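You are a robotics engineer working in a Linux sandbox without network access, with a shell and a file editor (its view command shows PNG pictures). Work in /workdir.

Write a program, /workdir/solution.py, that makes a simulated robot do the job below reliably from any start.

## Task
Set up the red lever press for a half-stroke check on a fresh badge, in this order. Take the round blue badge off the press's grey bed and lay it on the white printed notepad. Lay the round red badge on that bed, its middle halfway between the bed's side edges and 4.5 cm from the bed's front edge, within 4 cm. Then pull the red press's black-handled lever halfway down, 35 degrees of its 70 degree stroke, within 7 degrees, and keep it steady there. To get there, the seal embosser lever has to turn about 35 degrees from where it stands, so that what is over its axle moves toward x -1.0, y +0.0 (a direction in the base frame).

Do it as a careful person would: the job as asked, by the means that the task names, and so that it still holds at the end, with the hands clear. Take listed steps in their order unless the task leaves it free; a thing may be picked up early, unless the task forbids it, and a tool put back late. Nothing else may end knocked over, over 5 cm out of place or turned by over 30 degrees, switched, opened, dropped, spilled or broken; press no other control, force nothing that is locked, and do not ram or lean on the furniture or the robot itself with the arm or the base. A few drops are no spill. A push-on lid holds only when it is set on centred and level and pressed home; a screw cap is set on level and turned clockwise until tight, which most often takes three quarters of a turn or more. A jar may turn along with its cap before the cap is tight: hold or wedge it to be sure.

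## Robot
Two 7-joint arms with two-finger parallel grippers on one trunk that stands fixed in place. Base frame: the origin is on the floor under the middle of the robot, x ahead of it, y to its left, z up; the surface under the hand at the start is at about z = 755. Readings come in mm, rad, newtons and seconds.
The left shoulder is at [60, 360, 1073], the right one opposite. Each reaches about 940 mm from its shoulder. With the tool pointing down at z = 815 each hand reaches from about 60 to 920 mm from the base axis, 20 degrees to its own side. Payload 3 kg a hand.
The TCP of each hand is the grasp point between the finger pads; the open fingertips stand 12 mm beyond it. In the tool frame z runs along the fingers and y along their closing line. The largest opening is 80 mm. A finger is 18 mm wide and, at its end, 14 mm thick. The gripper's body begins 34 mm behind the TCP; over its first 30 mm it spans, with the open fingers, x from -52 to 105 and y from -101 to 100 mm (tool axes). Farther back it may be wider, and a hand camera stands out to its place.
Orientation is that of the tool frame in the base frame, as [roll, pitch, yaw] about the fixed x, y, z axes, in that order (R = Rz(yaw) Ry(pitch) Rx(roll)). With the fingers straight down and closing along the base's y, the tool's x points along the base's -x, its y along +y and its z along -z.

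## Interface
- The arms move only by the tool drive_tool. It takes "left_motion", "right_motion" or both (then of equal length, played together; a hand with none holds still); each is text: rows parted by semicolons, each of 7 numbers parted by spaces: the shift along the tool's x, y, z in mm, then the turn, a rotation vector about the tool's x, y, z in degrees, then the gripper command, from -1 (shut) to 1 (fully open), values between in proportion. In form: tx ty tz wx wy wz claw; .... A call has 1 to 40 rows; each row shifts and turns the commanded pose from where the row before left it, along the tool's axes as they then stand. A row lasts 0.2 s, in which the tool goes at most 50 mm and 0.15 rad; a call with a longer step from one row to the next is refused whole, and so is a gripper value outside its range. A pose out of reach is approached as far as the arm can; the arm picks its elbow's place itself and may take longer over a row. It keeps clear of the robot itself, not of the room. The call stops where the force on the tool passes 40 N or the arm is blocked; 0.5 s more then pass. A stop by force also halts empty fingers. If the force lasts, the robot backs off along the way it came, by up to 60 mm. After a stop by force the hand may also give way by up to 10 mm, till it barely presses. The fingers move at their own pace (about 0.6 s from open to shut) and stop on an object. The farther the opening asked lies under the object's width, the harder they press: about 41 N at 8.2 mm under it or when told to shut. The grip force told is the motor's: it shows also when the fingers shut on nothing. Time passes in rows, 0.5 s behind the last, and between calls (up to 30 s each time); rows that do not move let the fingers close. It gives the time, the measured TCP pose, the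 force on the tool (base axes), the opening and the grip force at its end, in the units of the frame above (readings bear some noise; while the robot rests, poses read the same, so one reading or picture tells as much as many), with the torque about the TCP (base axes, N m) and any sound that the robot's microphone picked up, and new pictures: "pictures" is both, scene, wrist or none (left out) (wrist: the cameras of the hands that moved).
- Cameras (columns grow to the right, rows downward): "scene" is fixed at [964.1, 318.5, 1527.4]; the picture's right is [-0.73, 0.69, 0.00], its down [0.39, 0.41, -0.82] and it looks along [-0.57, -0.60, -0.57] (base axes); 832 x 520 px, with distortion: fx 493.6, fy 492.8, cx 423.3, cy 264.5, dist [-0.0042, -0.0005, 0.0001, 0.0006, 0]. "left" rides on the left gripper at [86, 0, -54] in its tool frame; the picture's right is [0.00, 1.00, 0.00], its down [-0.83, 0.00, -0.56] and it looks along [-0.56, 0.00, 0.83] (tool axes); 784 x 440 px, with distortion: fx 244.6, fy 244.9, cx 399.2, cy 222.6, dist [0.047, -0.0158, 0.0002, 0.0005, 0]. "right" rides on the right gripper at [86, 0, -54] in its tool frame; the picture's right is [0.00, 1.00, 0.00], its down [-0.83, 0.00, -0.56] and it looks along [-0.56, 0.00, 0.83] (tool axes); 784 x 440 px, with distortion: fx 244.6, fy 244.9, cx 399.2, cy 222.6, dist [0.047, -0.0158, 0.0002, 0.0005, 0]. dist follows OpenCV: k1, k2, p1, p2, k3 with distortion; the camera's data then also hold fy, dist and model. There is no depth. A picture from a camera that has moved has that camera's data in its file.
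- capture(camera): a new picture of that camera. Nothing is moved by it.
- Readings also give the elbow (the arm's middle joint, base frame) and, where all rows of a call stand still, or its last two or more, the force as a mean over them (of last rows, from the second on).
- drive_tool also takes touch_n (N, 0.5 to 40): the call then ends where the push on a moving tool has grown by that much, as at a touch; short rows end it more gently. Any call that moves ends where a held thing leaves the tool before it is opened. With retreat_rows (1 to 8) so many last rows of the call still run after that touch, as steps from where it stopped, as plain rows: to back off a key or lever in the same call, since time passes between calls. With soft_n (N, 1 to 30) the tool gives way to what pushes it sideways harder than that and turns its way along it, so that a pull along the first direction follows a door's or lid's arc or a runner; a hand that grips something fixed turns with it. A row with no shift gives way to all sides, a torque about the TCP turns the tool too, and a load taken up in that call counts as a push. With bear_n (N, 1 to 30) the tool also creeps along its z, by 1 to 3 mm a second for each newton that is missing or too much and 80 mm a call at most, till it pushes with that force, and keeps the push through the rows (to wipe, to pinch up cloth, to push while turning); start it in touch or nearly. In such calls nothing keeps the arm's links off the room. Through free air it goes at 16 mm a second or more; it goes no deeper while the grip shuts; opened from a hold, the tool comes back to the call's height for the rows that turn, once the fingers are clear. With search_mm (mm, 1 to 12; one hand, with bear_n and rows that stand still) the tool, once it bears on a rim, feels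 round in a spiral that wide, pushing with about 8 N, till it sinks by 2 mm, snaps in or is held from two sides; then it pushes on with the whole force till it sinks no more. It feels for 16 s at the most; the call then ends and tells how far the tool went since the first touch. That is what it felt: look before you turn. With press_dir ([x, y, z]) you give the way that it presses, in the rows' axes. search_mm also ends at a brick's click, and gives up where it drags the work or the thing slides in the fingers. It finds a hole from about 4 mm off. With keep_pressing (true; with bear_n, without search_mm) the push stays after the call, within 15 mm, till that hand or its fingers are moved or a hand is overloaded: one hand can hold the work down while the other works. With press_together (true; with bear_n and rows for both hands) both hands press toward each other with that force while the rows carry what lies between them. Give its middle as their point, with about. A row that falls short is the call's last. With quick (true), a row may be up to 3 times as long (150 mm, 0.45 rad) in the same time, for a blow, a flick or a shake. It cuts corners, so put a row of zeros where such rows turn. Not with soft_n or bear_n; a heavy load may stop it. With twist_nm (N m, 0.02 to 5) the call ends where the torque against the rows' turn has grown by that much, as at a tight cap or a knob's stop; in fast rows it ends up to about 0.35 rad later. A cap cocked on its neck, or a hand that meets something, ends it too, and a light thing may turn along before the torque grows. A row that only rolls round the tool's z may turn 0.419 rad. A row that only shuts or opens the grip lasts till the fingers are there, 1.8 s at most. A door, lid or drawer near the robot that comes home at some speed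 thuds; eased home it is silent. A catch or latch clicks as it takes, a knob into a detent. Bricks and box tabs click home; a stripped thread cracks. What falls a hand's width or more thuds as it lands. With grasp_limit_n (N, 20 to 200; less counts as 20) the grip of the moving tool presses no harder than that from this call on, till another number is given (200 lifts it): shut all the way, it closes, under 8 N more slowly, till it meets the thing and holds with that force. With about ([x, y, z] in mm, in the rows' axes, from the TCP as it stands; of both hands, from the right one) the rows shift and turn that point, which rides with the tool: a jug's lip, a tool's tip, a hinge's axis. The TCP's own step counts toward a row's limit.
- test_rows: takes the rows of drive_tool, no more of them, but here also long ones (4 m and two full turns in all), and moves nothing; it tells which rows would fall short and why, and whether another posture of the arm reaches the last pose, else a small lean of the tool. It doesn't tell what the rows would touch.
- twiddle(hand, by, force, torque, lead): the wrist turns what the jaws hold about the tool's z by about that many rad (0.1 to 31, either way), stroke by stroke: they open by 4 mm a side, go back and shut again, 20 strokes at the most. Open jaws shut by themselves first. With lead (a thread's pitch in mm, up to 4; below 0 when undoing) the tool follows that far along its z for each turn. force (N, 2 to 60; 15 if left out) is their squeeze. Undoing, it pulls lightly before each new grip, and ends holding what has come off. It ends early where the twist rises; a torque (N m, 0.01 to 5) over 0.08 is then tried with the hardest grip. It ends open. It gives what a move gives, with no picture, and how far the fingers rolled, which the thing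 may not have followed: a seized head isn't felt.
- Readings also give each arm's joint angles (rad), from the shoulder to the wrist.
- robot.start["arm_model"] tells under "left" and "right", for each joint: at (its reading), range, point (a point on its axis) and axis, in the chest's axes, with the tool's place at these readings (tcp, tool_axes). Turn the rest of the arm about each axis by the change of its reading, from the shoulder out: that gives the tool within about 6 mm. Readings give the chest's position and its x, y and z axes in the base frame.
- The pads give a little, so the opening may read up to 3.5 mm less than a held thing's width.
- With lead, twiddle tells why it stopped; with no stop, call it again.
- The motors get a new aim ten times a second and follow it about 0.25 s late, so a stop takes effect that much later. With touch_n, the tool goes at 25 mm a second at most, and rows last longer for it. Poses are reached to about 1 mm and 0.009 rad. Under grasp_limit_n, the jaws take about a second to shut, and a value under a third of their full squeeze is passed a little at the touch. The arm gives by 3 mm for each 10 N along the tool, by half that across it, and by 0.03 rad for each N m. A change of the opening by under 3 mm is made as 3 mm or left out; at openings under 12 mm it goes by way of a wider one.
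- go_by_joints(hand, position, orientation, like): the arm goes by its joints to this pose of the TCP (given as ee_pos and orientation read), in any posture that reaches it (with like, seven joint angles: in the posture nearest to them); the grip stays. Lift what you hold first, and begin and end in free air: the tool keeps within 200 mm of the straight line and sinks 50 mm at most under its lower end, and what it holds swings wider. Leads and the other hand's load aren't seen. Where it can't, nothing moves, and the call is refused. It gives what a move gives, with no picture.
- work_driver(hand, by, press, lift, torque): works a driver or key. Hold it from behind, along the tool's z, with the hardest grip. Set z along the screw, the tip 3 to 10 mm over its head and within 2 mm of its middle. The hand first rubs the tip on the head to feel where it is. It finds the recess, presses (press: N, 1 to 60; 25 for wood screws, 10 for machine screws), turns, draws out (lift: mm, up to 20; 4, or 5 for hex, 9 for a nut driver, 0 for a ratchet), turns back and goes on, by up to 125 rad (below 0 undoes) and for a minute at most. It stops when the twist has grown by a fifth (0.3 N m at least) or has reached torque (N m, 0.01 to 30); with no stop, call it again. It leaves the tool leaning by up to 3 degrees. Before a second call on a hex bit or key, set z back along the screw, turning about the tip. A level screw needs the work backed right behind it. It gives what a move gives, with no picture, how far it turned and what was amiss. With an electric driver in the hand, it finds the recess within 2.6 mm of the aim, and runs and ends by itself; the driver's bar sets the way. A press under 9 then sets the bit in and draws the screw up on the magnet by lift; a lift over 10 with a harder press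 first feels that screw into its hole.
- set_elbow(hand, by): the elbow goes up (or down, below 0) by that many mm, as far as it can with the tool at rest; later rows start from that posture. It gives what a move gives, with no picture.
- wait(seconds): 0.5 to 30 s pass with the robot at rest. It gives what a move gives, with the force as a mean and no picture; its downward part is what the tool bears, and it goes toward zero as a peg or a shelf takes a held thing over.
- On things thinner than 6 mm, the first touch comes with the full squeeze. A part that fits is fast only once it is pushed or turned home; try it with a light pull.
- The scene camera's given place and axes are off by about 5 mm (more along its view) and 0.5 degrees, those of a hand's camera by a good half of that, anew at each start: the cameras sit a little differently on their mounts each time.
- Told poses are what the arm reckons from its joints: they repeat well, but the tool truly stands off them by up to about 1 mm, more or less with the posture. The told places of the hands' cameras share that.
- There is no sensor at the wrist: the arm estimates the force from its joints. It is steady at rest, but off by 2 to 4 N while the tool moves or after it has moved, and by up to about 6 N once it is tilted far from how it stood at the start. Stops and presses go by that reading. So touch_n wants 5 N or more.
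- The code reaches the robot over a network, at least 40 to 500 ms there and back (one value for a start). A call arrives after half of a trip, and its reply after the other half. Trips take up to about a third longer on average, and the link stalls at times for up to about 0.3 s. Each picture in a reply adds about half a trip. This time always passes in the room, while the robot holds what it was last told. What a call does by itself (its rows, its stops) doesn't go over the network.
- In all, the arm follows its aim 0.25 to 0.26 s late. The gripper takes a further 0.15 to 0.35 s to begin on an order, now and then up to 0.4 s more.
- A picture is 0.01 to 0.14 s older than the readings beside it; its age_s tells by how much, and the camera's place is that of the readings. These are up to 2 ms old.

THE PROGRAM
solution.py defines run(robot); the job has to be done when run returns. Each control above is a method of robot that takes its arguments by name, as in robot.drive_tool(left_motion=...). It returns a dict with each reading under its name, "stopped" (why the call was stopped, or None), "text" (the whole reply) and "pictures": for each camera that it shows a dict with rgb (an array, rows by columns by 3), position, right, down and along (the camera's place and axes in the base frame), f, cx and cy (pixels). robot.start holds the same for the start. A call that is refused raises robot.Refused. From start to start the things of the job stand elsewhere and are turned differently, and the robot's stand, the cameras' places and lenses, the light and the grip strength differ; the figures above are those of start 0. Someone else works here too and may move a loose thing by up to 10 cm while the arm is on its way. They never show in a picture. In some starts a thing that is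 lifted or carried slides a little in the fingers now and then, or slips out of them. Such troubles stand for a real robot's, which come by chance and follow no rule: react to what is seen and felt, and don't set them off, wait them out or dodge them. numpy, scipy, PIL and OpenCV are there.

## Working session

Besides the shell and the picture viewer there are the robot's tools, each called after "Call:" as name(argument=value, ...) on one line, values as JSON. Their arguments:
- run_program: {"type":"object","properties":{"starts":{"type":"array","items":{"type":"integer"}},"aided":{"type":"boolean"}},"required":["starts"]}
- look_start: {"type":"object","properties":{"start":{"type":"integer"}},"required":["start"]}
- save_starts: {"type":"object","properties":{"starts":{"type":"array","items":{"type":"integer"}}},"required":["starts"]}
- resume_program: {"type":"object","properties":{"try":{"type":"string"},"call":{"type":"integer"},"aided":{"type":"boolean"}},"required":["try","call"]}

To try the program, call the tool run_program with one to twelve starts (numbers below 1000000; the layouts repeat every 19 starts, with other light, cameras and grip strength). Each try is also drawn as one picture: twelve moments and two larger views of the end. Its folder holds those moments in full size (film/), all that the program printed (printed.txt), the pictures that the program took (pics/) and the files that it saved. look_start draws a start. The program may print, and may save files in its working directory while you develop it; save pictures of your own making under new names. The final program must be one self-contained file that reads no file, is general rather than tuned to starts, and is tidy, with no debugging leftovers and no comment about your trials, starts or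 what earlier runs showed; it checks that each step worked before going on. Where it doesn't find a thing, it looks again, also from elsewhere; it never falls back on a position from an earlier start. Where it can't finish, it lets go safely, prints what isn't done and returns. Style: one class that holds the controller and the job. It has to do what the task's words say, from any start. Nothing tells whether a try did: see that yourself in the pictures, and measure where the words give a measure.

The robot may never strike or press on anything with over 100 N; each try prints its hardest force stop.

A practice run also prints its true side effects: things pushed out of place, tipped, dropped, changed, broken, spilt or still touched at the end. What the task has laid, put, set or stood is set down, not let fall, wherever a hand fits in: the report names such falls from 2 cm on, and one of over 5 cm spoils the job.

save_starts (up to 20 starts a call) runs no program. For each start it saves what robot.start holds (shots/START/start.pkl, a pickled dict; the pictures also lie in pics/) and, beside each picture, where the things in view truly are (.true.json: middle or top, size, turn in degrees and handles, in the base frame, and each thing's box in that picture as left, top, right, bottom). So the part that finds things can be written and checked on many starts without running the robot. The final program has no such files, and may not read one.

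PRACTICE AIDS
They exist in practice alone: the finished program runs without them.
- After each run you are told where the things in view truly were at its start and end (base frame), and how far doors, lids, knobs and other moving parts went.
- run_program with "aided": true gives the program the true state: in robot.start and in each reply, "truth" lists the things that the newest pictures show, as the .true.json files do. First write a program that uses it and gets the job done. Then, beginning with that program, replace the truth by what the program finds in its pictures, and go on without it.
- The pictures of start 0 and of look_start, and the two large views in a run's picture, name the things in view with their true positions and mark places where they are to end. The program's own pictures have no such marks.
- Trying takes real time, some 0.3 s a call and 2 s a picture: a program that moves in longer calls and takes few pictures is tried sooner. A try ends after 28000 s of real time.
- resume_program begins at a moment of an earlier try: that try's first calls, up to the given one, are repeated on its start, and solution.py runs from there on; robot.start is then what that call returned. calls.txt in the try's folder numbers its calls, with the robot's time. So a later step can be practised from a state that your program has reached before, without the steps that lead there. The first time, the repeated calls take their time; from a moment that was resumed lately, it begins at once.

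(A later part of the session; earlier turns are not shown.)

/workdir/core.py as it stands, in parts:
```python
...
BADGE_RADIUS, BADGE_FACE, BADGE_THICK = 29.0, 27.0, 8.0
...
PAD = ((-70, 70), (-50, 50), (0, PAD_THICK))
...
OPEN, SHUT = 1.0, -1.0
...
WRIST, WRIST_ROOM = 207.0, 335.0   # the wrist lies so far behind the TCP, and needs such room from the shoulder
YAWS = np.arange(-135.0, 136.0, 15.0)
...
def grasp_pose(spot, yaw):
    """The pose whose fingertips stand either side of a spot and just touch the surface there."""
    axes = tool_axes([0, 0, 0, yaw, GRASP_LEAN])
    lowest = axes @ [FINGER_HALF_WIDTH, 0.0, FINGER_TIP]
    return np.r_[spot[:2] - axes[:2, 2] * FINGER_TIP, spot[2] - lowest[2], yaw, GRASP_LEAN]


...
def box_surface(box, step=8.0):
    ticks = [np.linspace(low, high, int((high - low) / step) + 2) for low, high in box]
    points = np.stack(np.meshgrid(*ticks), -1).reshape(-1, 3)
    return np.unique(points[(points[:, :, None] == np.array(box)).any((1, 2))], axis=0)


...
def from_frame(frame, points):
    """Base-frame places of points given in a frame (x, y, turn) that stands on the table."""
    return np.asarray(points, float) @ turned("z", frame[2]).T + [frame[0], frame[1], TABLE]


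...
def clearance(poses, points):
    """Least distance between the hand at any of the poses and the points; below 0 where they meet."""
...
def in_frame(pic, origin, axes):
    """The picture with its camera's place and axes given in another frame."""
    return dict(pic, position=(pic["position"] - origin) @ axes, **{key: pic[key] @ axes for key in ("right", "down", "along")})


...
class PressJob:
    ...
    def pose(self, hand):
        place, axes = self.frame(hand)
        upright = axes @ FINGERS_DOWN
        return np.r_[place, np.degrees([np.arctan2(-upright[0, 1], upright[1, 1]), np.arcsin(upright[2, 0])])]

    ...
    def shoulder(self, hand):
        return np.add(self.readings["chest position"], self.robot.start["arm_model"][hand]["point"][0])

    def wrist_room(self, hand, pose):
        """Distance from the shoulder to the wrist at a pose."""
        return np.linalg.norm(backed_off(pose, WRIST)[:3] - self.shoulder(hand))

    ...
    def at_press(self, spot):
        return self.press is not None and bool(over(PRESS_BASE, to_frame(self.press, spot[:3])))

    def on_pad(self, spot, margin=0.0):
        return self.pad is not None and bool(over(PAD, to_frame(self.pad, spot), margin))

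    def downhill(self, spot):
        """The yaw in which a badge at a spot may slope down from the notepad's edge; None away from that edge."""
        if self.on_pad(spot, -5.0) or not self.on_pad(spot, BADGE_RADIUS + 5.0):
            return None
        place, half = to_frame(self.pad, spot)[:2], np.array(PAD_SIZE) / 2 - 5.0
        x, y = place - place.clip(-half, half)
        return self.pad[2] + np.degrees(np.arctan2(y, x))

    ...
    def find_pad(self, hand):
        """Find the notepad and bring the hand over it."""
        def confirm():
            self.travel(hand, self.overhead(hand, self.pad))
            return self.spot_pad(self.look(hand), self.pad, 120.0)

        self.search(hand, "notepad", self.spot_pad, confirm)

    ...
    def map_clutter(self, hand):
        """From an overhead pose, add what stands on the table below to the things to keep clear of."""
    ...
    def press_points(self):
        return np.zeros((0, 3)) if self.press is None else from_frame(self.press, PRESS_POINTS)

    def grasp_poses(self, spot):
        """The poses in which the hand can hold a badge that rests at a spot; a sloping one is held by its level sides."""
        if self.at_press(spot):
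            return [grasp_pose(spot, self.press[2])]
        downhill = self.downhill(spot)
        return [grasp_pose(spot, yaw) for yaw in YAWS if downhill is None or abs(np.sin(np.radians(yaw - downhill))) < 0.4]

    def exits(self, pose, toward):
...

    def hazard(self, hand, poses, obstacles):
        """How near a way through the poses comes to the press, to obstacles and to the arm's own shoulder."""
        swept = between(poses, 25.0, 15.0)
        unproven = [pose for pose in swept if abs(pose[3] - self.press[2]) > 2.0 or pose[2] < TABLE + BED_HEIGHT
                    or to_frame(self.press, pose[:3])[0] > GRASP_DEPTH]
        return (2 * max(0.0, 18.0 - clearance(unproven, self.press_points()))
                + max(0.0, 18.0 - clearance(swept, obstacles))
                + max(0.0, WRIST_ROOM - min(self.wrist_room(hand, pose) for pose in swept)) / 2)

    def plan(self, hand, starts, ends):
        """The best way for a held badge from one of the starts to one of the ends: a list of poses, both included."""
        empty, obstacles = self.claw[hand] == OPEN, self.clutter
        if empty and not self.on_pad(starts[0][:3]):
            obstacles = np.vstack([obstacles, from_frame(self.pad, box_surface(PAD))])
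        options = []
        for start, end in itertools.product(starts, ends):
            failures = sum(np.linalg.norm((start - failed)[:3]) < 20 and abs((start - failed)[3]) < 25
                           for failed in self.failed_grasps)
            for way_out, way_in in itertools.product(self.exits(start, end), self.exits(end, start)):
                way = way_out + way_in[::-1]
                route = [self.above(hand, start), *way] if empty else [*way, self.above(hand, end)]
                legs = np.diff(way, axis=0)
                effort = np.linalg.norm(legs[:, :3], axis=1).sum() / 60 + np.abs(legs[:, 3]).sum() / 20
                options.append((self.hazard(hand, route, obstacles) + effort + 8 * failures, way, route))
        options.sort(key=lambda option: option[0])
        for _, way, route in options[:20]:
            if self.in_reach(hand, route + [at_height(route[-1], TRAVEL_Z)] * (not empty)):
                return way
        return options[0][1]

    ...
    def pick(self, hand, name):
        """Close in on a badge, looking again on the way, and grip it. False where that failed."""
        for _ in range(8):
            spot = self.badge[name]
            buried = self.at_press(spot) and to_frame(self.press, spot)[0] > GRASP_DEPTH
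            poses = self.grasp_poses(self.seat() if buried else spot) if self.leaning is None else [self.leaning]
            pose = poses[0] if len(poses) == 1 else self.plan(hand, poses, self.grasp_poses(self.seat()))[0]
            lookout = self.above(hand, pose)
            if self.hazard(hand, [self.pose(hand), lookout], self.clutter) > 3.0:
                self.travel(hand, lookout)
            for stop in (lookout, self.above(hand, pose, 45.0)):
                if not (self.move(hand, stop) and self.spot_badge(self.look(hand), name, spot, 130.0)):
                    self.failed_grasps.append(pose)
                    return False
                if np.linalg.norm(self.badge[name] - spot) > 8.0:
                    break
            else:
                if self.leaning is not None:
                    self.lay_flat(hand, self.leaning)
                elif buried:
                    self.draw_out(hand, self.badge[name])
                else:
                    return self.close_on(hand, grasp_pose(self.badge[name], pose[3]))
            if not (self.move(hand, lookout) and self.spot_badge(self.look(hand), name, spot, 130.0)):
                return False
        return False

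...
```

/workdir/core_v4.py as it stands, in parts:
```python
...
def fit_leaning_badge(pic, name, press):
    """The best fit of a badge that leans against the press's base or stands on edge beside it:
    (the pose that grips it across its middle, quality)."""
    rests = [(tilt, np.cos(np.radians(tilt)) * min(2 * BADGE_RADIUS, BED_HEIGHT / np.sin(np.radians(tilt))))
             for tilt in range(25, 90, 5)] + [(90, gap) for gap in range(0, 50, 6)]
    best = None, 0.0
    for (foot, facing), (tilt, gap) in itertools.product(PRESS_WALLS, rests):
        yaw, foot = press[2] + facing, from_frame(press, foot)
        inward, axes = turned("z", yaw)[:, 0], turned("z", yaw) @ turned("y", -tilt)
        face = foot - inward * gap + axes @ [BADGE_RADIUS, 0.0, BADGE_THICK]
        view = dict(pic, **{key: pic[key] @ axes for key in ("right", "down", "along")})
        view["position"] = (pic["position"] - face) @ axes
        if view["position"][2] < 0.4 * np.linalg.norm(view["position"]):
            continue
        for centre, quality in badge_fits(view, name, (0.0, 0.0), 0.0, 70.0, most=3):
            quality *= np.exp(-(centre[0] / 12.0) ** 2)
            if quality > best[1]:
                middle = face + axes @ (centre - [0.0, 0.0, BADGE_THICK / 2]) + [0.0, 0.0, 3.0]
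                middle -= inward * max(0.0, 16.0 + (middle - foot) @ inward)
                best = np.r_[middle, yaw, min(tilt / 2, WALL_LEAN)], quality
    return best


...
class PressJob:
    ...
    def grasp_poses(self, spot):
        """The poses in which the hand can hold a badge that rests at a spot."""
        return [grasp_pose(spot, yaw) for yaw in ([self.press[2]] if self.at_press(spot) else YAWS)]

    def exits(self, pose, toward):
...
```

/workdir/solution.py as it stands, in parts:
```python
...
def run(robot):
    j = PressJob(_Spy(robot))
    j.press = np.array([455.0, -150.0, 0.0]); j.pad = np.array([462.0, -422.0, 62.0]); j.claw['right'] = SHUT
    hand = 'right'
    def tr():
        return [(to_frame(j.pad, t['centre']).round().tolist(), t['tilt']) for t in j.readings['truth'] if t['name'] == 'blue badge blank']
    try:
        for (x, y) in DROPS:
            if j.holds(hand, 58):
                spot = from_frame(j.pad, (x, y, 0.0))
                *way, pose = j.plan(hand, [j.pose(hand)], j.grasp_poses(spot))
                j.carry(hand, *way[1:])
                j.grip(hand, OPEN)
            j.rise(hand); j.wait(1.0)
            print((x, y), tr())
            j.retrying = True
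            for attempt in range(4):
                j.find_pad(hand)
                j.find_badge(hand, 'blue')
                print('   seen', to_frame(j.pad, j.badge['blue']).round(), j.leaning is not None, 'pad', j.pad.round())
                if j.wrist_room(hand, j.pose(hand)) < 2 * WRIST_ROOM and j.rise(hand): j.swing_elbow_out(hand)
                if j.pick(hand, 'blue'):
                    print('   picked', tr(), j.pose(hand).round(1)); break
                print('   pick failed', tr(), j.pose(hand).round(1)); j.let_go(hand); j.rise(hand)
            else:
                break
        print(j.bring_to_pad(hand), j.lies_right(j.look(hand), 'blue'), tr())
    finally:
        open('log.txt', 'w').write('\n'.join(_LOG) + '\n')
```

```bash
cd /workdir && grep -n "STOP" runs/032_start45678/log.txt | grep -v "changed by" | sed -E 's/ q\[[^]]*\]//' | cut -c1-220; python3 - <<'E'
s=open('core.py').read()
def rep(old,new):
    global s
    assert s.count(old)==1, old
    s=s.replace(old,new)
rep('''        """The poses in which the hand can hold a badge that rests at a spot; a sloping one is held by its level sides."""
        if self.at_press(spot):
            return [grasp_pose(spot, self.press[2])]
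        downhill = self.downhill(spot)
        return [grasp_pose(spot, yaw) for yaw in YAWS if downhill is None or abs(np.sin(np.radians(yaw - downhill))) < 0.4]
''','''        """The poses in which the hand can hold a badge that rests at a spot."""
        return [grasp_pose(spot, yaw) for yaw in ([self.press[2]] if self.at_press(spot) else YAWS)]
''')
rep('''    def downhill(self, spot):
        """The yaw in which a badge at a spot may slope down from the notepad's edge; None away from that edge."""
        if self.on_pad(spot, -5.0) or not self.on_pad(spot, BADGE_RADIUS + 5.0):
''','''    def downhill(self, spot):
        """The yaw that leads down over the notepad's edge at a spot; None where the spot is not beside that edge."""
        if self.on_pad(spot, -5.0) or not self.on_pad(spot, 2 * BADGE_RADIUS):
''')
rep('''        empty, obstacles = self.claw[hand] == OPEN, self.clutter
        if empty and not self.on_pad(starts[0][:3]):
            obstacles = np.vstack([obstacles, from_frame(self.pad, box_surface(PAD))])
        options = []
        for start, end in itertools.product(starts, ends):
            failures = sum(np.linalg.norm((start - failed)[:3]) < 20 and abs((start - failed)[3]) < 25
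                           for failed in self.failed_grasps)
''','''        empty, options = self.claw[hand] == OPEN, []
        for start, end in itertools.product(starts, ends):
''')
rep('''                options.append((self.hazard(hand, route, obstacles) + effort + 8 * failures, way, route))
''','''                options.append((self.hazard(hand, route) + effort + self.awkwardness(start), way, route))
''')
rep('''    def hazard(self, hand, poses, obstacles):
        """How near a way through the poses comes to the press, to obstacles and to the arm's own shoulder."""''','''    def hazard(self, hand, poses):
        """How near a way through the poses comes to the press, to other things and to the arm's own shoulder."""''')
rep('''        return (2 * max(0.0, 18.0 - clearance(unproven, self.press_points()))
                + max(0.0, 18.0 - clearance(swept, obstacles))
                + max(0.0, WRIST_ROOM - min(self.wrist_room(hand, pose) for pose in swept)) / 2)
''','''        return (2 * max(0.0, 18.0 - clearance(unproven, self.press_points()))
                + 2 * max(0.0, 18.0 - clearance(swept, self.clutter))
                + max(0.0, WRIST_ROOM - min(self.wrist_room(hand, pose) for pose in swept)) / 2)

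    def awkwardness(self, pose):
        """What speaks against a grasp: it has failed before, or its fingers would close across the notepad's edge."""
        failures = sum(np.linalg.norm((pose - failed)[:3]) < 20 and abs((pose - failed)[3]) < 25 for failed in self.failed_grasps)
        downhill = self.downhill(pose[:3])
        return 6 * failures + (0.0 if downhill is None else 20 * np.sin(np.radians(pose[3] - downhill)) ** 2)
''')
rep('''self.hazard(hand, [self.pose(hand), lookout], self.clutter) > 3.0''','''self.hazard(hand, [self.pose(hand), lookout]) > 3.0''')
open('core.py','w').write(s)
t=open('paddrop.txt').read()
t=t.replace('''                j.find_pad(hand)
''','''                j.find_pad(hand)
                if not len(j.clutter): j.map_clutter(hand)
''')
open('paddrop.txt','w').write(t)
E
(cat core.py shim.py; echo 'DROPS = [(-30, 62), (80, 10), (-72, 0), (-76, 54), (60, 70), (110, 40), (0, 85), (10, -62)]'; cat paddrop.txt) > solution.py
```

```text
295:#139 t242.5 r n31 [] p[394.9, -539.7, 850.0] F[1.0, 1.6, 5.5] w80.0 STOP stopped in row 22 (right hand): the force on the tool passed its limit at 60 N (the readings are from after th
```

Call:
resume_program(try="029_start45678", call=30, aided=true)

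```text
start 45678: the program ran to its end; ended at 409 s after 221 calls; force stops 0; side effects: none; picture: runs/033_start45678/film.png
truly, at the start (base frame, mm): blue badge blank middle [496.0, -150.0, 799.0], turned -90.0 degrees; pad of statements middle [462.0, -422.0, 758.0], turned -28.0 degrees; red badge blank middle [389.0, 187.0, 759.0], turned -90.0 degrees; seal embosser bed top [541.0, -150.0, 795.0], turned -90.0 degrees; seal embosser lever middle [600.0, -204.0, 1010.0], turned to 0.0 degrees (shut 0.0, open 70.0); badge press lever middle [720.0, -354.0, 1013.0], turned to 0.0 degrees (shut 0.0, open 70.0); black binder clip middle [500.0, -615.0, 820.0], turned -30.0 degrees
truly, at the end (base frame, mm): blue badge blank middle [463.0, -429.0, 765.0], turned -144.0 degrees; pad of statements middle [462.0, -423.0, 758.0], turned -27.0 degrees; red badge blank middle [389.0, 187.0, 759.0], turned -90.0 degrees; seal embosser bed top [541.0, -150.0, 795.0], turned -90.0 degrees; seal embosser lever middle [600.0, -204.0, 1010.0], turned to 0.0 degrees (shut 0.0, open 70.0); black binder clip middle [500.0, -615.0, 820.0], turned -30.0 degrees; black fuser gear middle [400.0, -615.0, 817.0], turned -90.0 degrees; old mains adapter middle [500.0, -615.0, 784.0], turned -90.0 degrees; old mains adapter middle [400.0, -615.0, 784.0], turned -90.0 degrees; black binder clip middle [600.0, -615.0, 820.0], turned 30.0 degrees; red flowered tin middle [500.0, -655.0, 797.0], turned -90.0 degrees; old mains adapter middle [600.0, -615.0, 784.0], turned -90.0 degrees; pickup roller middle [400.0, -690.0, 827.0], turned -60.0 degrees; badge press ram middle [700.0, -290.0, 840.0], slid to -1.0 (shut -1.0, open 31.0); white drive gear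 middle [500.0, -690.0, 817.0], turned 0.0 degrees; badge press lever middle [720.0, -354.0, 1013.0], turned to 0.0 degrees (shut 0.0, open 70.0)
truly, parts that move: seal embosser lever turns from 0 (shut) to 70 (open) degrees: 0 at the start, 0 to 0 on the way, 0 at the end; badge press lever turns from 0 (shut) to 70 (open) degrees: 0 at the start, 0 to 0 on the way, 0 at the end; seal embosser ram slides from -1 (shut) to 31 (open) mm: -1 at the start, -1 to -1 on the way, -1 at the end; badge press ram slides from -1 (shut) to 31 (open) mm: -1 at the start, -1 to -1 on the way, -1 at the end; cream cabinet top drawer key turns from 0 (shut) to 90 (open) degrees: -0 at the start, -0 to -0 on the way, -0 at the end; cream cabinet top drawer slides from 0 (shut) to 285 (open) mm: 0 at the start, 0 to 0 on the way, 0 at the end
(-30, 62) [([-31.0, 64.0, 8.0], 8)]
   seen [-29.  63.   0.] False pad [ 458. -423.   63.]
   pick failed [([-27.0, 61.0, 8.0], 8)] [ 398.  -430.3  812.1  135.1   15.1]
   seen [-29.  64.   0.] False pad [ 458. -423.   63.]
   picked [([-25.0, 64.0, 8.0], 8)] [ 389.6 -416.4  775.3  134.8   14.9]
(80, 10) [([-25.0, 66.0, 8.0], 7)]
   seen [-25.  68.   0.] False pad [ 457. -425.   63.]
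   pick failed [([-23.0, 66.0, 8.0], 7)] [ 394.4 -426.4  812.4  135.4   15.2]
   seen [-25.  68.   0.] False pad [ 457. -425.   63.]
   picked [([-24.0, 68.0, 7.0], 7)] [ 390.9 -420.6  775.6  135.    15. ]
(-72, 0) [([-26.0, 68.0, 7.0], 7)]
   seen [-29.  70.   0.] False pad [ 457. -425.   63.]
   picked [([-26.0, 67.0, 8.0], 7)] [ 382.9 -415.6  770.   134.7   15. ]
(-76, 54) [([-81.0, 45.0, 8.0], 8)]
   seen [-84.  47.   0.] False pad [ 457. -425.   63.]
   picked [([-79.0, 45.0, 8.0], 8)] [ 381.4 -470.8  776.  -105.    14.8]
(60, 70) [([59.0, 69.0, 7.0], 7)]
   seen [56. 72.  0.] False pad [ 457. -425.   63.]
   picked [([60.0, 69.0, 7.0], 7)] [ 418.1 -334.8  770.1  -44.6   14.6]
(110, 40) [([107.0, 35.0, 4.0], 0)]
   seen [105.  38.   0.] False pad [ 457. -425.   63.]
   picked [([107.0, 38.0, 4.0], 0)] [ 469.8 -315.7  770.2   59.9   14.9]
(0, 85) [([2.0, 86.0, 4.0], 0)]
   seen [-2. 88.  0.] False pad [ 457. -425.   63.]
   picked [([0.0, 86.0, 4.0], 0)] [ 383.  -388.   769.6  134.8   14.8]
(10, -62) [([9.0, -66.0, 8.0], 8)]
   seen [  6. -65.   0.] False pad [ 457. -425.   63.]
   picked [([9.0, -70.0, 8.0], 8)] [ 516.1 -440.6  775.5  -45.1   14.9]
True True [([-5.0, -6.0, 10.0], 0)]
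```

```bash
cd /workdir && cp core.py solution.py; grep -vE "in_reach|look\(|capture|fit_pad|search" runs/033_start45678/log.txt | sed -E 's/ q\[[^]]*\]//; s/ cpu.*//; s/ badge blank//' | cut -c1-170 | awk '/close_on/{n++} {a[NR]=$0; if(/close_on/ && n<=2) f[n]=NR} END{for(k=1;k<=2;k++){for(i=f[k]-7;i<=f[k]+8;i++)print a[i]; print "..."}}'
```

```text
  TRUTH blue [390.0, -417.0, 763.0] tilt 8
#40 t105.4 r n1 [] p[389.6, -416.5, 775.2] F[-0.3, 0.3, 0.4] w79.8 
  TRUTH blue [389.0, -417.0, 763.0] tilt 7
  TRUTH pad of statements [461.0, -422.0, 758.0] tilt 0
#41 t107.1 r n1 [] p[389.6, -416.4, 775.3] F[-0.5, 0.3, -0.1] w56.0 
  TRUTH blue [389.0, -416.0, 763.0] tilt 8
  TRUTH pad of statements [461.0, -423.0, 758.0] tilt 0
  close_on(right,[390.3, -416.5, 768.9, 135.0, 15.0]) -> True 
  pick(right,blue) -> True 
  plan(right) -> [390, -416, 135] [390, -416, 135] [487, -349, 135] [487, -349, 135] 
#43 t109.4 r n11 [] p[397.5, -410.9, 821.3] F[-1.9, 0.0, 0.3] w31.5 STOP stopped in row 5 (right hand): the held thing left the tool; the commanded pose is now the measur
  TRUTH blue [388.0, -415.0, 763.0] tilt 7
#44 t111.4 r n1 [] p[397.9, -410.9, 821.2] F[-1.5, -0.1, 0.3] w80.0 
#45 t114.8 r n14 [] p[416.8, -430.4, 1205.6] F[-1.4, -0.8, 0.6] w80.0 
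#49 t125.0 r n29 [] p[445.0, -435.6, 1205.2] F[0.3, -0.3, 1.3] w80.0 
  spot_badge({..},blue,[520.0, -120.0, 755.0],480.00) -> True [384.7, -416.0, 755.0]
...
#75 t164.6 r n9 ['touch_n'] p[390.7, -420.6, 774.9] F[-0.2, -1.3, 4.8] w80.0 
#76 t165.6 r n24 ['touch_n'] p[390.8, -420.4, 775.0] F[0.1, -0.8, 2.2] w80.0 STOP stopped in row 2 (right hand): the force on the tool changed by as much as was asked; th
  TRUTH blue [387.0, -414.0, 763.0] tilt 7
#77 t166.4 r n1 [] p[390.9, -420.6, 775.6] F[0.5, -1.0, 1.1] w80.0 
  TRUTH blue [386.0, -414.0, 762.0] tilt 7
#78 t168.1 r n1 [] p[390.9, -420.6, 775.6] F[0.4, -1.0, 1.0] w56.0 
  TRUTH blue [385.0, -415.0, 762.0] tilt 7
  close_on(right,[390.7, -420.3, 768.9, 135.0, 15.0]) -> True 
  pick(right,blue) -> True 
  plan(right) -> [391, -421, 135] [391, -421, 135] [424, -492, 90] [424, -492, 90] 
#80 t170.0 r n13 [] p[392.5, -426.4, 821.2] F[-1.2, -0.9, 0.4] w38.0 STOP stopped in row 5 (right hand): the held thing left the tool; the commanded pose is now the measu
  TRUTH blue [385.0, -417.0, 762.0] tilt 7
#81 t171.6 r n1 [] p[392.4, -426.4, 821.0] F[-1.0, -0.6, 0.5] w79.8 
  TRUTH blue [384.0, -417.0, 762.0] tilt 7
#82 t175.0 r n14 [] p[409.8, -445.6, 1205.2] F[-1.0, -0.5, -0.7] w79.8 
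#86 t185.1 r n28 [] p[446.0, -435.9, 1205.3] F[-0.2, -0.5, 1.5] w79.8 
...
```

```bash
cd /workdir && python3 - <<'E'
s=open('core.py').read()
def rep(old,new):
    global s
    assert s.count(old)==1, old
    s=s.replace(old,new)
rep('''20 * np.sin(np.radians(pose[3] - downhill)) ** 2)''','''20 * abs(np.sin(np.radians(pose[3] - downhill))))''')
rep('''        failures = sum(np.linalg.norm((pose - failed)[:3]) < 20 and abs((pose - failed)[3]) < 25 for failed in self.failed_grasps)
''','''        failures = sum(np.linalg.norm((pose - old)[:3]) < 20 and abs((pose - old)[3]) < 25 for old in self.failed_grasps)
''')
rep('''    return dict(pic, position=(pic["position"] - origin) @ axes, **{key: pic[key] @ axes for key in ("right", "down", "along")})
''','''    view = dict(pic, **{key: pic[key] @ axes for key in ("right", "down", "along")})
    return dict(view, position=(pic["position"] - origin) @ axes)
''')
open('core.py','w').write(s)
E
diff core_v4.py core.py; awk 'length>130 {print FNR": "length}' core.py; cp core.py core_v5.py; cp core.py solution.py; python3 -c "import solution"; md5sum solution.py
```

```text
21a22
> PAD_SLOPE = 9.0   # of a badge that lies half on the notepad and half on the table
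172a174,179
> def in_frame(pic, origin, axes):
>     """The picture with its camera's place and axes given in another frame."""
>     view = dict(pic, **{key: pic[key] @ axes for key in ("right", "down", "along")})
>     return dict(view, position=(pic["position"] - origin) @ axes)
> 
> 
254a262,269
> def fit_sloping_badge(pic, name, near, downhill):
>     """Fit a badge that slopes from the notepad's edge down to the table: (centre, quality)."""
>     axes = turned("z", downhill) @ turned("y", PAD_SLOPE)
>     face = np.r_[near[:2], TABLE + BADGE_RADIUS * np.sin(np.radians(PAD_SLOPE)) + BADGE_THICK]
>     centre, quality = fit_badge(in_frame(pic, face, axes), name, np.zeros(3))
>     return face + axes @ centre, quality
> 
> 
265,266c280
<         view = dict(pic, **{key: pic[key] @ axes for key in ("right", "down", "along")})
<         view["position"] = (pic["position"] - face) @ axes
---
>         view = in_frame(pic, face, axes)
282a297
>     seen &= cv2.dilate(np.uint8(tint(colours, "blue") > 0.3), np.ones((7, 7))) == 0   # the badge may hide part of an edge
545a561,568
>     def downhill(self, spot):
>         """The yaw that leads down over the notepad's edge at a spot; None where the spot is not beside that edge."""
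>         if self.on_pad(spot, -5.0) or not self.on_pad(spot, 2 * BADGE_RADIUS):
>             return None
>         place, half = to_frame(self.pad, spot)[:2], np.array(PAD_SIZE) / 2 - 5.0
>         x, y = place - place.clip(-half, half)
>         return self.pad[2] + np.degrees(np.arctan2(y, x))
> 
552,554c575,582
<                 centre, fit = fit_badge(pic, name, np.r_[centre[:2], rest + BADGE_THICK])
<                 if abs(rest - level) < BED_HEIGHT / 2 and fit > quality:
<                     best, quality = np.r_[centre[:2], rest], fit
---
>                 if abs(rest - level) > BED_HEIGHT / 2:
>                     continue
>                 fits = [fit_badge(pic, name, np.r_[centre[:2], rest + BADGE_THICK])]
>                 if self.downhill(centre) is not None:
>                     fits.append(fit_sloping_badge(pic, name, centre, self.downhill(centre)))
>                 for middle, fit in fits:
>                     if fit > quality:
>                         best, quality = np.r_[middle[:2], rest], fit
651,652c679,680
<     def hazard(self, hand, poses, obstacles):
<         """How near a way through the poses comes to the press, to obstacles and to the arm's own shoulder."""
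---
>     def hazard(self, hand, poses):
>         """How near a way through the poses comes to the press, to other things and to the arm's own shoulder."""
657c685
<                 + max(0.0, 18.0 - clearance(swept, obstacles))
---
>                 + 2 * max(0.0, 18.0 - clearance(swept, self.clutter))
659a688,693
>     def awkwardness(self, pose):
>         """What speaks against a grasp: it has failed before, or its fingers would close across the notepad's edge."""
>         failures = sum(np.linalg.norm((pose - old)[:3]) < 20 and abs((pose - old)[3]) < 25 for old in self.failed_grasps)
>         downhill = self.downhill(pose[:3])
>         return 6 * failures + (0.0 if downhill is None else 20 * abs(np.sin(np.radians(pose[3] - downhill))))
> 
662,665c696
<         empty, obstacles = self.claw[hand] == OPEN, self.clutter
<         if empty and not self.on_pad(starts[0][:3]):
<             obstacles = np.vstack([obstacles, from_frame(self.pad, box_surface(PAD))])
<         options = []
---
>         empty, options = self.claw[hand] == OPEN, []
667,668d697
<             failures = sum(np.linalg.norm((start - failed)[:3]) < 20 and abs((start - failed + 90)[3] % 180 - 90) < 25
<                            for failed in self.failed_grasps)
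674c703
<                 options.append((self.hazard(hand, route, obstacles) + effort + 8 * failures, way, route))
---
>                 options.append((self.hazard(hand, route) + effort + self.awkwardness(start), way, route))
722c751
<             if self.hazard(hand, [self.pose(hand), lookout], self.clutter) > 3.0:
---
>             if self.hazard(hand, [self.pose(hand), lookout]) > 3.0:
725a755
>                     self.failed_grasps.append(pose)
745c775
<         if abs(self.pose(hand)[2] - pose[2]) < 6.5:
---
>         if abs(self.pose(hand)[2] - pose[2]) < PAD_THICK + 1.5:
6ea7c484b39dbc4fbba7ce32dea69427  solution.py
```

Call:
run_program(starts=[45678,200,311,422,533,644,755,866], aided=false)

```text
start 45678: the program ran to its end; ended at 251 s after 147 calls; force stops 0; side effects: none; picture: runs/034_start45678/film.png
truly, at the start (base frame, mm): blue badge blank middle [496.0, -150.0, 799.0], turned -90.0 degrees; pad of statements middle [462.0, -422.0, 758.0], turned -28.0 degrees; red badge blank middle [389.0, 187.0, 759.0], turned -90.0 degrees; seal embosser bed top [541.0, -150.0, 795.0], turned -90.0 degrees; seal embosser lever middle [600.0, -204.0, 1010.0], turned to 0.0 degrees (shut 0.0, open 70.0); badge press lever middle [720.0, -354.0, 1013.0], turned to 0.0 degrees (shut 0.0, open 70.0); black binder clip middle [500.0, -615.0, 820.0], turned -30.0 degrees
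truly, at the end (base frame, mm): blue badge blank middle [460.0, -426.0, 765.0], turned -122.0 degrees; pad of statements middle [462.0, -422.0, 758.0], turned -28.0 degrees; red badge blank middle [497.0, -152.0, 799.0], turned -98.0 degrees; seal embosser bed top [541.0, -150.0, 795.0], turned -90.0 degrees; seal embosser lever middle [527.0, -204.0, 986.0], turned to 35.9 degrees (shut 0.0, open 70.0); badge press lever middle [720.0, -354.0, 1013.0], turned to 0.0 degrees (shut 0.0, open 70.0)
truly, parts that move: seal embosser lever turns from 0 (shut) to 70 (open) degrees: 0 at the start, 0 to 35.9 on the way, 35.9 at the end; badge press lever turns from 0 (shut) to 70 (open) degrees: 0 at the start, 0 to 0 on the way, 0 at the end; seal embosser ram slides from -1 (shut) to 31 (open) mm: -1 at the start, -1 to 14.4 on the way, 14.4 at the end; badge press ram slides from -1 (shut) to 31 (open) mm: -1 at the start, -1 to -1 on the way, -1 at the end; cream cabinet top drawer key turns from 0 (shut) to 90 (open) degrees: -0 at the start, -0 to -0 on the way, -0 at the end; cream cabinet top drawer slides from 0 (shut) to 285 (open) mm: 0 at the start, 0 to 0 on the way, 0 at the end; cream cabinet middle drawer slides from 0 (shut) to 285 (open) mm: 0 at the start, 0 to 0 on the way, 0 at the end
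Done: blue badge on the notepad, red badge on the bed, lever at half stroke.

start 200: the program ran to its end; ended at 186 s after 101 calls; force stops 0; side effects: none; picture: runs/034_start200/film.png
truly, at the start (base frame, mm): blue badge blank middle [546.0, -150.0, 799.0], turned -90.0 degrees; pad of statements middle [523.0, -437.0, 758.0], turned -51.0 degrees; red badge blank middle [517.0, -6.0, 759.0], turned 125.0 degrees; seal embosser bed top [591.0, -150.0, 795.0], turned -90.0 degrees; seal embosser lever middle [650.0, -204.0, 1010.0], turned to 0.0 degrees (shut 0.0, open 70.0); badge press lever middle [770.0, -354.0, 1013.0], turned to 0.0 degrees (shut 0.0, open 70.0)
truly, at the end (base frame, mm): blue badge blank middle [522.0, -435.0, 765.0], turned -120.0 degrees; pad of statements middle [523.0, -437.0, 758.0], turned -51.0 degrees; red badge blank middle [550.0, -149.0, 799.0], turned 153.0 degrees; seal embosser bed top [591.0, -150.0, 795.0], turned -90.0 degrees; seal embosser lever middle [578.0, -204.0, 987.0], turned to 35.1 degrees (shut 0.0, open 70.0); badge press lever middle [770.0, -354.0, 1013.0], turned to 0.0 degrees (shut 0.0, open 70.0)
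truly, parts that move: seal embosser lever turns from 0 (shut) to 70 (open) degrees: 0 at the start, 0 to 35.1 on the way, 35.1 at the end; badge press lever turns from 0 (shut) to 70 (open) degrees: 0 at the start, 0 to 0 on the way, 0 at the end; seal embosser ram slides from -1 (shut) to 31 (open) mm: -1 at the start, -1 to 14.1 on the way, 14.1 at the end; badge press ram slides from -1 (shut) to 31 (open) mm: -1 at the start, -1 to -1 on the way, -1 at the end; cream cabinet top drawer key turns from 0 (shut) to 90 (open) degrees: -0 at the start, -0 to -0 on the way, -0 at the end; cream cabinet top drawer slides from 0 (shut) to 285 (open) mm: 0 at the start, 0 to 0 on the way, 0 at the end; cream cabinet middle drawer slides from 0 (shut) to 285 (open) mm: 0 at the start, 0 to 0 on the way, 0 at the end
Done: blue badge on the notepad, red badge on the bed, lever at half stroke.

start 311: the program ran to its end; ended at 223 s after 129 calls; force stops 1, the hardest at 40 N; side effects: none; picture: runs/034_start311/film.png
truly, at the start (base frame, mm): blue badge blank middle [496.0, -150.0, 799.0], turned -90.0 degrees; pad of statements middle [402.0, -362.0, 758.0], turned -64.0 degrees; red badge blank middle [387.0, 150.0, 759.0], turned 106.0 degrees; seal embosser bed top [541.0, -150.0, 795.0], turned -90.0 degrees; seal embosser lever middle [600.0, -204.0, 1010.0], turned to 0.0 degrees (shut 0.0, open 70.0); badge press lever middle [720.0, -354.0, 1013.0], turned to 0.0 degrees (shut 0.0, open 70.0)
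truly, at the end (base frame, mm): blue badge blank middle [402.0, -361.0, 765.0], turned 153.0 degrees; pad of statements middle [402.0, -362.0, 758.0], turned -64.0 degrees; red badge blank middle [497.0, -150.0, 799.0], turned 105.0 degrees; seal embosser bed top [541.0, -148.0, 795.0], turned -91.0 degrees; seal embosser lever middle [526.0, -202.0, 986.0], turned to 36.0 degrees (shut 0.0, open 70.0); badge press lever middle [720.0, -354.0, 1013.0], turned to 0.0 degrees (shut 0.0, open 70.0)
truly, parts that move: seal embosser lever turns from 0 (shut) to 70 (open) degrees: 0 at the start, 0 to 36 on the way, 36 at the end; badge press lever turns from 0 (shut) to 70 (open) degrees: 0 at the start, 0 to 0 on the way, 0 at the end; seal embosser ram slides from -1 (shut) to 31 (open) mm: -1 at the start, -1 to 14.4 on the way, 14.4 at the end; badge press ram slides from -1 (shut) to 31 (open) mm: -1 at the start, -1 to -1 on the way, -1 at the end; cream cabinet top drawer key turns from 0 (shut) to 90 (open) degrees: -0 at the start, -0 to -0 on the way, -0 at the end; cream cabinet top drawer slides from 0 (shut) to 285 (open) mm: 0 at the start, 0 to 0 on the way, 0 at the end; cream cabinet middle drawer slides from 0 (shut) to 285 (open) mm: 0 at the start, 0 to 0 on the way, 0 at the end
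Done: blue badge on the notepad, red badge on the bed, lever at half stroke.

start 422: the program ran to its end; ended at 165 s after 86 calls; force stops 0; side effects: none; picture: runs/034_start422/film.png
truly, at the start (base frame, mm): blue badge blank middle [596.0, -150.0, 799.0], turned -90.0 degrees; pad of statements middle [604.0, -465.0, 758.0], turned 5.0 degrees; red badge blank middle [531.0, 89.0, 759.0], turned -146.0 degrees; seal embosser bed top [641.0, -150.0, 795.0], turned -90.0 degrees; seal embosser lever middle [700.0, -204.0, 1010.0], turned to 0.0 degrees (shut 0.0, open 70.0)
truly, at the end (base frame, mm): blue badge blank middle [603.0, -467.0, 765.0], turned -148.0 degrees; pad of statements middle [604.0, -465.0, 758.0], turned 5.0 degrees; red badge blank middle [599.0, -150.0, 799.0], turned -151.0 degrees; seal embosser bed top [641.0, -150.0, 795.0], turned -90.0 degrees; seal embosser lever middle [628.0, -204.0, 987.0], turned to 35.3 degrees (shut 0.0, open 70.0); badge press lever middle [820.0, -354.0, 1013.0], turned to 0.0 degrees (shut 0.0, open 70.0)
truly, parts that move: seal embosser lever turns from 0 (shut) to 70 (open) degrees: 0 at the start, 0 to 35.3 on the way, 35.3 at the end; badge press lever turns from 0 (shut) to 70 (open) degrees: 0 at the start, 0 to 0 on the way, 0 at the end; seal embosser ram slides from -1 (shut) to 31 (open) mm: -1 at the start, -1 to 14.1 on the way, 14.1 at the end; badge press ram slides from -1 (shut) to 31 (open) mm: -1 at the start, -1 to -1 on the way, -1 at the end; cream cabinet top drawer key turns from 0 (shut) to 90 (open) degrees: -0 at the start, -0 to -0 on the way, -0 at the end; cream cabinet top drawer slides from 0 (shut) to 285 (open) mm: 0 at the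 start, 0 to 0 on the way, 0 at the end; cream cabinet middle drawer slides from 0 (shut) to 285 (open) mm: 0 at the start, 0 to 0 on the way, 0 at the end
Done: blue badge on the notepad, red badge on the bed, lever at half stroke.

start 533: the program ran to its end; ended at 166 s after 89 calls; force stops 0; side effects: none; picture: runs/034_start533/film.png
truly, at the start (base frame, mm): blue badge blank middle [546.0, -200.0, 799.0], turned -90.0 degrees; pad of statements middle [449.0, -428.0, 758.0], turned 117.0 degrees; red badge blank middle [393.0, 44.0, 759.0], turned -126.0 degrees; seal embosser bed top [591.0, -200.0, 795.0], turned -90.0 degrees; seal embosser lever middle [650.0, -254.0, 1010.0], turned to 0.0 degrees (shut 0.0, open 70.0); badge press lever middle [770.0, -404.0, 1013.0], turned to 0.0 degrees (shut 0.0, open 70.0)
truly, at the end (base frame, mm): blue badge blank middle [448.0, -428.0, 765.0], turned 135.0 degrees; pad of statements middle [449.0, -428.0, 758.0], turned 117.0 degrees; red badge blank middle [547.0, -201.0, 799.0], turned 9.0 degrees; seal embosser bed top [591.0, -200.0, 795.0], turned -90.0 degrees; seal embosser lever middle [578.0, -254.0, 987.0], turned to 35.1 degrees (shut 0.0, open 70.0); badge press lever middle [770.0, -404.0, 1013.0], turned to 0.0 degrees (shut 0.0, open 70.0)
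truly, parts that move: seal embosser lever turns from 0 (shut) to 70 (open) degrees: 0 at the start, 0 to 35.1 on the way, 35.1 at the end; badge press lever turns from 0 (shut) to 70 (open) degrees: 0 at the start, 0 to 0 on the way, 0 at the end; seal embosser ram slides from -1 (shut) to 31 (open) mm: -1 at the start, -1 to 14.1 on the way, 14 at the end; badge press ram slides from -1 (shut) to 31 (open) mm: -1 at the start, -1 to -1 on the way, -1 at the end; cream cabinet top drawer key turns from 0 (shut) to 90 (open) degrees: -0 at the start, -0 to -0 on the way, -0 at the end; cream cabinet top drawer slides from 0 (shut) to 285 (open) mm: 0 at the start, 0 to 0 on the way, 0 at the end
Done: blue badge on the notepad, red badge on the bed, lever at half stroke.

start 644: the program ran to its end; ended at 204 s after 117 calls; force stops 0; side effects: none; picture: runs/034_start644/film.png
truly, at the start (base frame, mm): blue badge blank middle [496.0, -150.0, 799.0], turned -90.0 degrees; pad of statements middle [492.0, -404.0, 758.0], turned -39.0 degrees; red badge blank middle [393.0, 82.0, 759.0], turned -9.0 degrees; seal embosser bed top [541.0, -150.0, 795.0], turned -90.0 degrees; seal embosser lever middle [600.0, -204.0, 1010.0], turned to 0.0 degrees (shut 0.0, open 70.0); badge press lever middle [720.0, -354.0, 1013.0], turned to 0.0 degrees (shut 0.0, open 70.0)
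truly, at the end (base frame, mm): blue badge blank middle [489.0, -404.0, 765.0], turned -92.0 degrees; pad of statements middle [492.0, -404.0, 758.0], turned -39.0 degrees; red badge blank middle [497.0, -149.0, 799.0], turned -9.0 degrees; seal embosser bed top [541.0, -150.0, 795.0], turned -90.0 degrees; seal embosser lever middle [526.0, -204.0, 986.0], turned to 36.1 degrees (shut 0.0, open 70.0); badge press lever middle [720.0, -354.0, 1013.0], turned to 0.0 degrees (shut 0.0, open 70.0)
truly, parts that move: seal embosser lever turns from 0 (shut) to 70 (open) degrees: 0 at the start, 0 to 36.1 on the way, 36.1 at the end; badge press lever turns from 0 (shut) to 70 (open) degrees: 0 at the start, 0 to 0 on the way, 0 at the end; seal embosser ram slides from -1 (shut) to 31 (open) mm: -1 at the start, -1 to 14.5 on the way, 14.5 at the end; badge press ram slides from -1 (shut) to 31 (open) mm: -1 at the start, -1 to -1 on the way, -1 at the end; cream cabinet top drawer key turns from 0 (shut) to 90 (open) degrees: -0 at the start, -0 to -0 on the way, -0 at the end; cream cabinet top drawer slides from 0 (shut) to 285 (open) mm: 0 at the start, 0 to 0 on the way, 0 at the end; cream cabinet middle drawer slides from 0 (shut) to 285 (open) mm: 0 at the start, 0 to 0 on the way, 0 at the end
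Done: blue badge on the notepad, red badge on the bed, lever at half stroke.

start 755: the program ran to its end; ended at 169 s after 87 calls; force stops 0; side effects: none; picture: runs/034_start755/film.png
truly, at the start (base frame, mm): blue badge blank middle [546.0, -150.0, 799.0], turned -90.0 degrees; pad of statements middle [433.0, -397.0, 758.0], turned -131.0 degrees; red badge blank middle [511.0, 226.0, 759.0], turned 122.0 degrees; seal embosser bed top [591.0, -150.0, 795.0], turned -90.0 degrees; seal embosser lever middle [650.0, -204.0, 1010.0], turned to 0.0 degrees (shut 0.0, open 70.0); badge press lever middle [770.0, -354.0, 1013.0], turned to 0.0 degrees (shut 0.0, open 70.0)
truly, at the end (base frame, mm): blue badge blank middle [433.0, -398.0, 765.0], turned -60.0 degrees; pad of statements middle [433.0, -397.0, 758.0], turned -131.0 degrees; red badge blank middle [550.0, -150.0, 799.0], turned 122.0 degrees; seal embosser bed top [591.0, -150.0, 795.0], turned -90.0 degrees; seal embosser lever middle [578.0, -204.0, 987.0], turned to 35.1 degrees (shut 0.0, open 70.0); badge press lever middle [770.0, -354.0, 1013.0], turned to 0.0 degrees (shut 0.0, open 70.0)
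truly, parts that move: seal embosser lever turns from 0 (shut) to 70 (open) degrees: 0 at the start, 0 to 35.1 on the way, 35.1 at the end; badge press lever turns from 0 (shut) to 70 (open) degrees: 0 at the start, 0 to 0 on the way, 0 at the end; seal embosser ram slides from -1 (shut) to 31 (open) mm: -1 at the start, -1 to 14 on the way, 14 at the end; badge press ram slides from -1 (shut) to 31 (open) mm: -1 at the start, -1 to -1 on the way, -1 at the end; cream cabinet top drawer key turns from 0 (shut) to 90 (open) degrees: -0 at the start, -0 to -0 on the way, -0 at the end; cream cabinet top drawer slides from 0 (shut) to 285 (open) mm: 0 at the start, 0 to 0 on the way, 0 at the end
Done: blue badge on the notepad, red badge on the bed, lever at half stroke.

start 866: the program ran to its end; ended at 235 s after 121 calls; force stops 0; side effects: none; picture: runs/034_start866/film.png
truly, at the start (base frame, mm): blue badge blank middle [446.0, -150.0, 799.0], turned -90.0 degrees; pad of statements middle [392.0, -444.0, 758.0], turned -40.0 degrees; red badge blank middle [328.0, -95.0, 759.0], turned 29.0 degrees; seal embosser bed top [491.0, -150.0, 795.0], turned -90.0 degrees; seal embosser lever middle [550.0, -204.0, 1010.0], turned to 0.0 degrees (shut 0.0, open 70.0); badge press lever middle [670.0, -354.0, 1013.0], turned to 0.0 degrees (shut 0.0, open 70.0)
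truly, at the end (base frame, mm): blue badge blank middle [394.0, -444.0, 765.0], turned 150.0 degrees; pad of statements middle [392.0, -444.0, 758.0], turned -40.0 degrees; red badge blank middle [451.0, -152.0, 799.0], turned 15.0 degrees; seal embosser bed top [491.0, -150.0, 795.0], turned -90.0 degrees; seal embosser lever middle [477.0, -204.0, 987.0], turned to 35.6 degrees (shut 0.0, open 70.0); badge press lever middle [670.0, -354.0, 1013.0], turned to 0.0 degrees (shut 0.0, open 70.0)
truly, parts that move: seal embosser lever turns from 0 (shut) to 70 (open) degrees: 0 at the start, 0 to 35.6 on the way, 35.6 at the end; badge press lever turns from 0 (shut) to 70 (open) degrees: 0 at the start, 0 to 0 on the way, 0 at the end; seal embosser ram slides from -1 (shut) to 31 (open) mm: -1 at the start, -1 to 14.2 on the way, 14.2 at the end; badge press ram slides from -1 (shut) to 31 (open) mm: -1 at the start, -1 to -1 on the way, -1 at the end; cream cabinet top drawer key turns from 0 (shut) to 90 (open) degrees: -0 at the start, -0 to -0 on the way, -0 at the end; cream cabinet top drawer slides from 0 (shut) to 285 (open) mm: 0 at the start, 0 to 0 on the way, 0 at the end; cream cabinet middle drawer slides from 0 (shut) to 285 (open) mm: 0 at the start, 0 to 0 on the way, 0 at the end
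Done: blue badge on the notepad, red badge on the bed, lever at half stroke.
```

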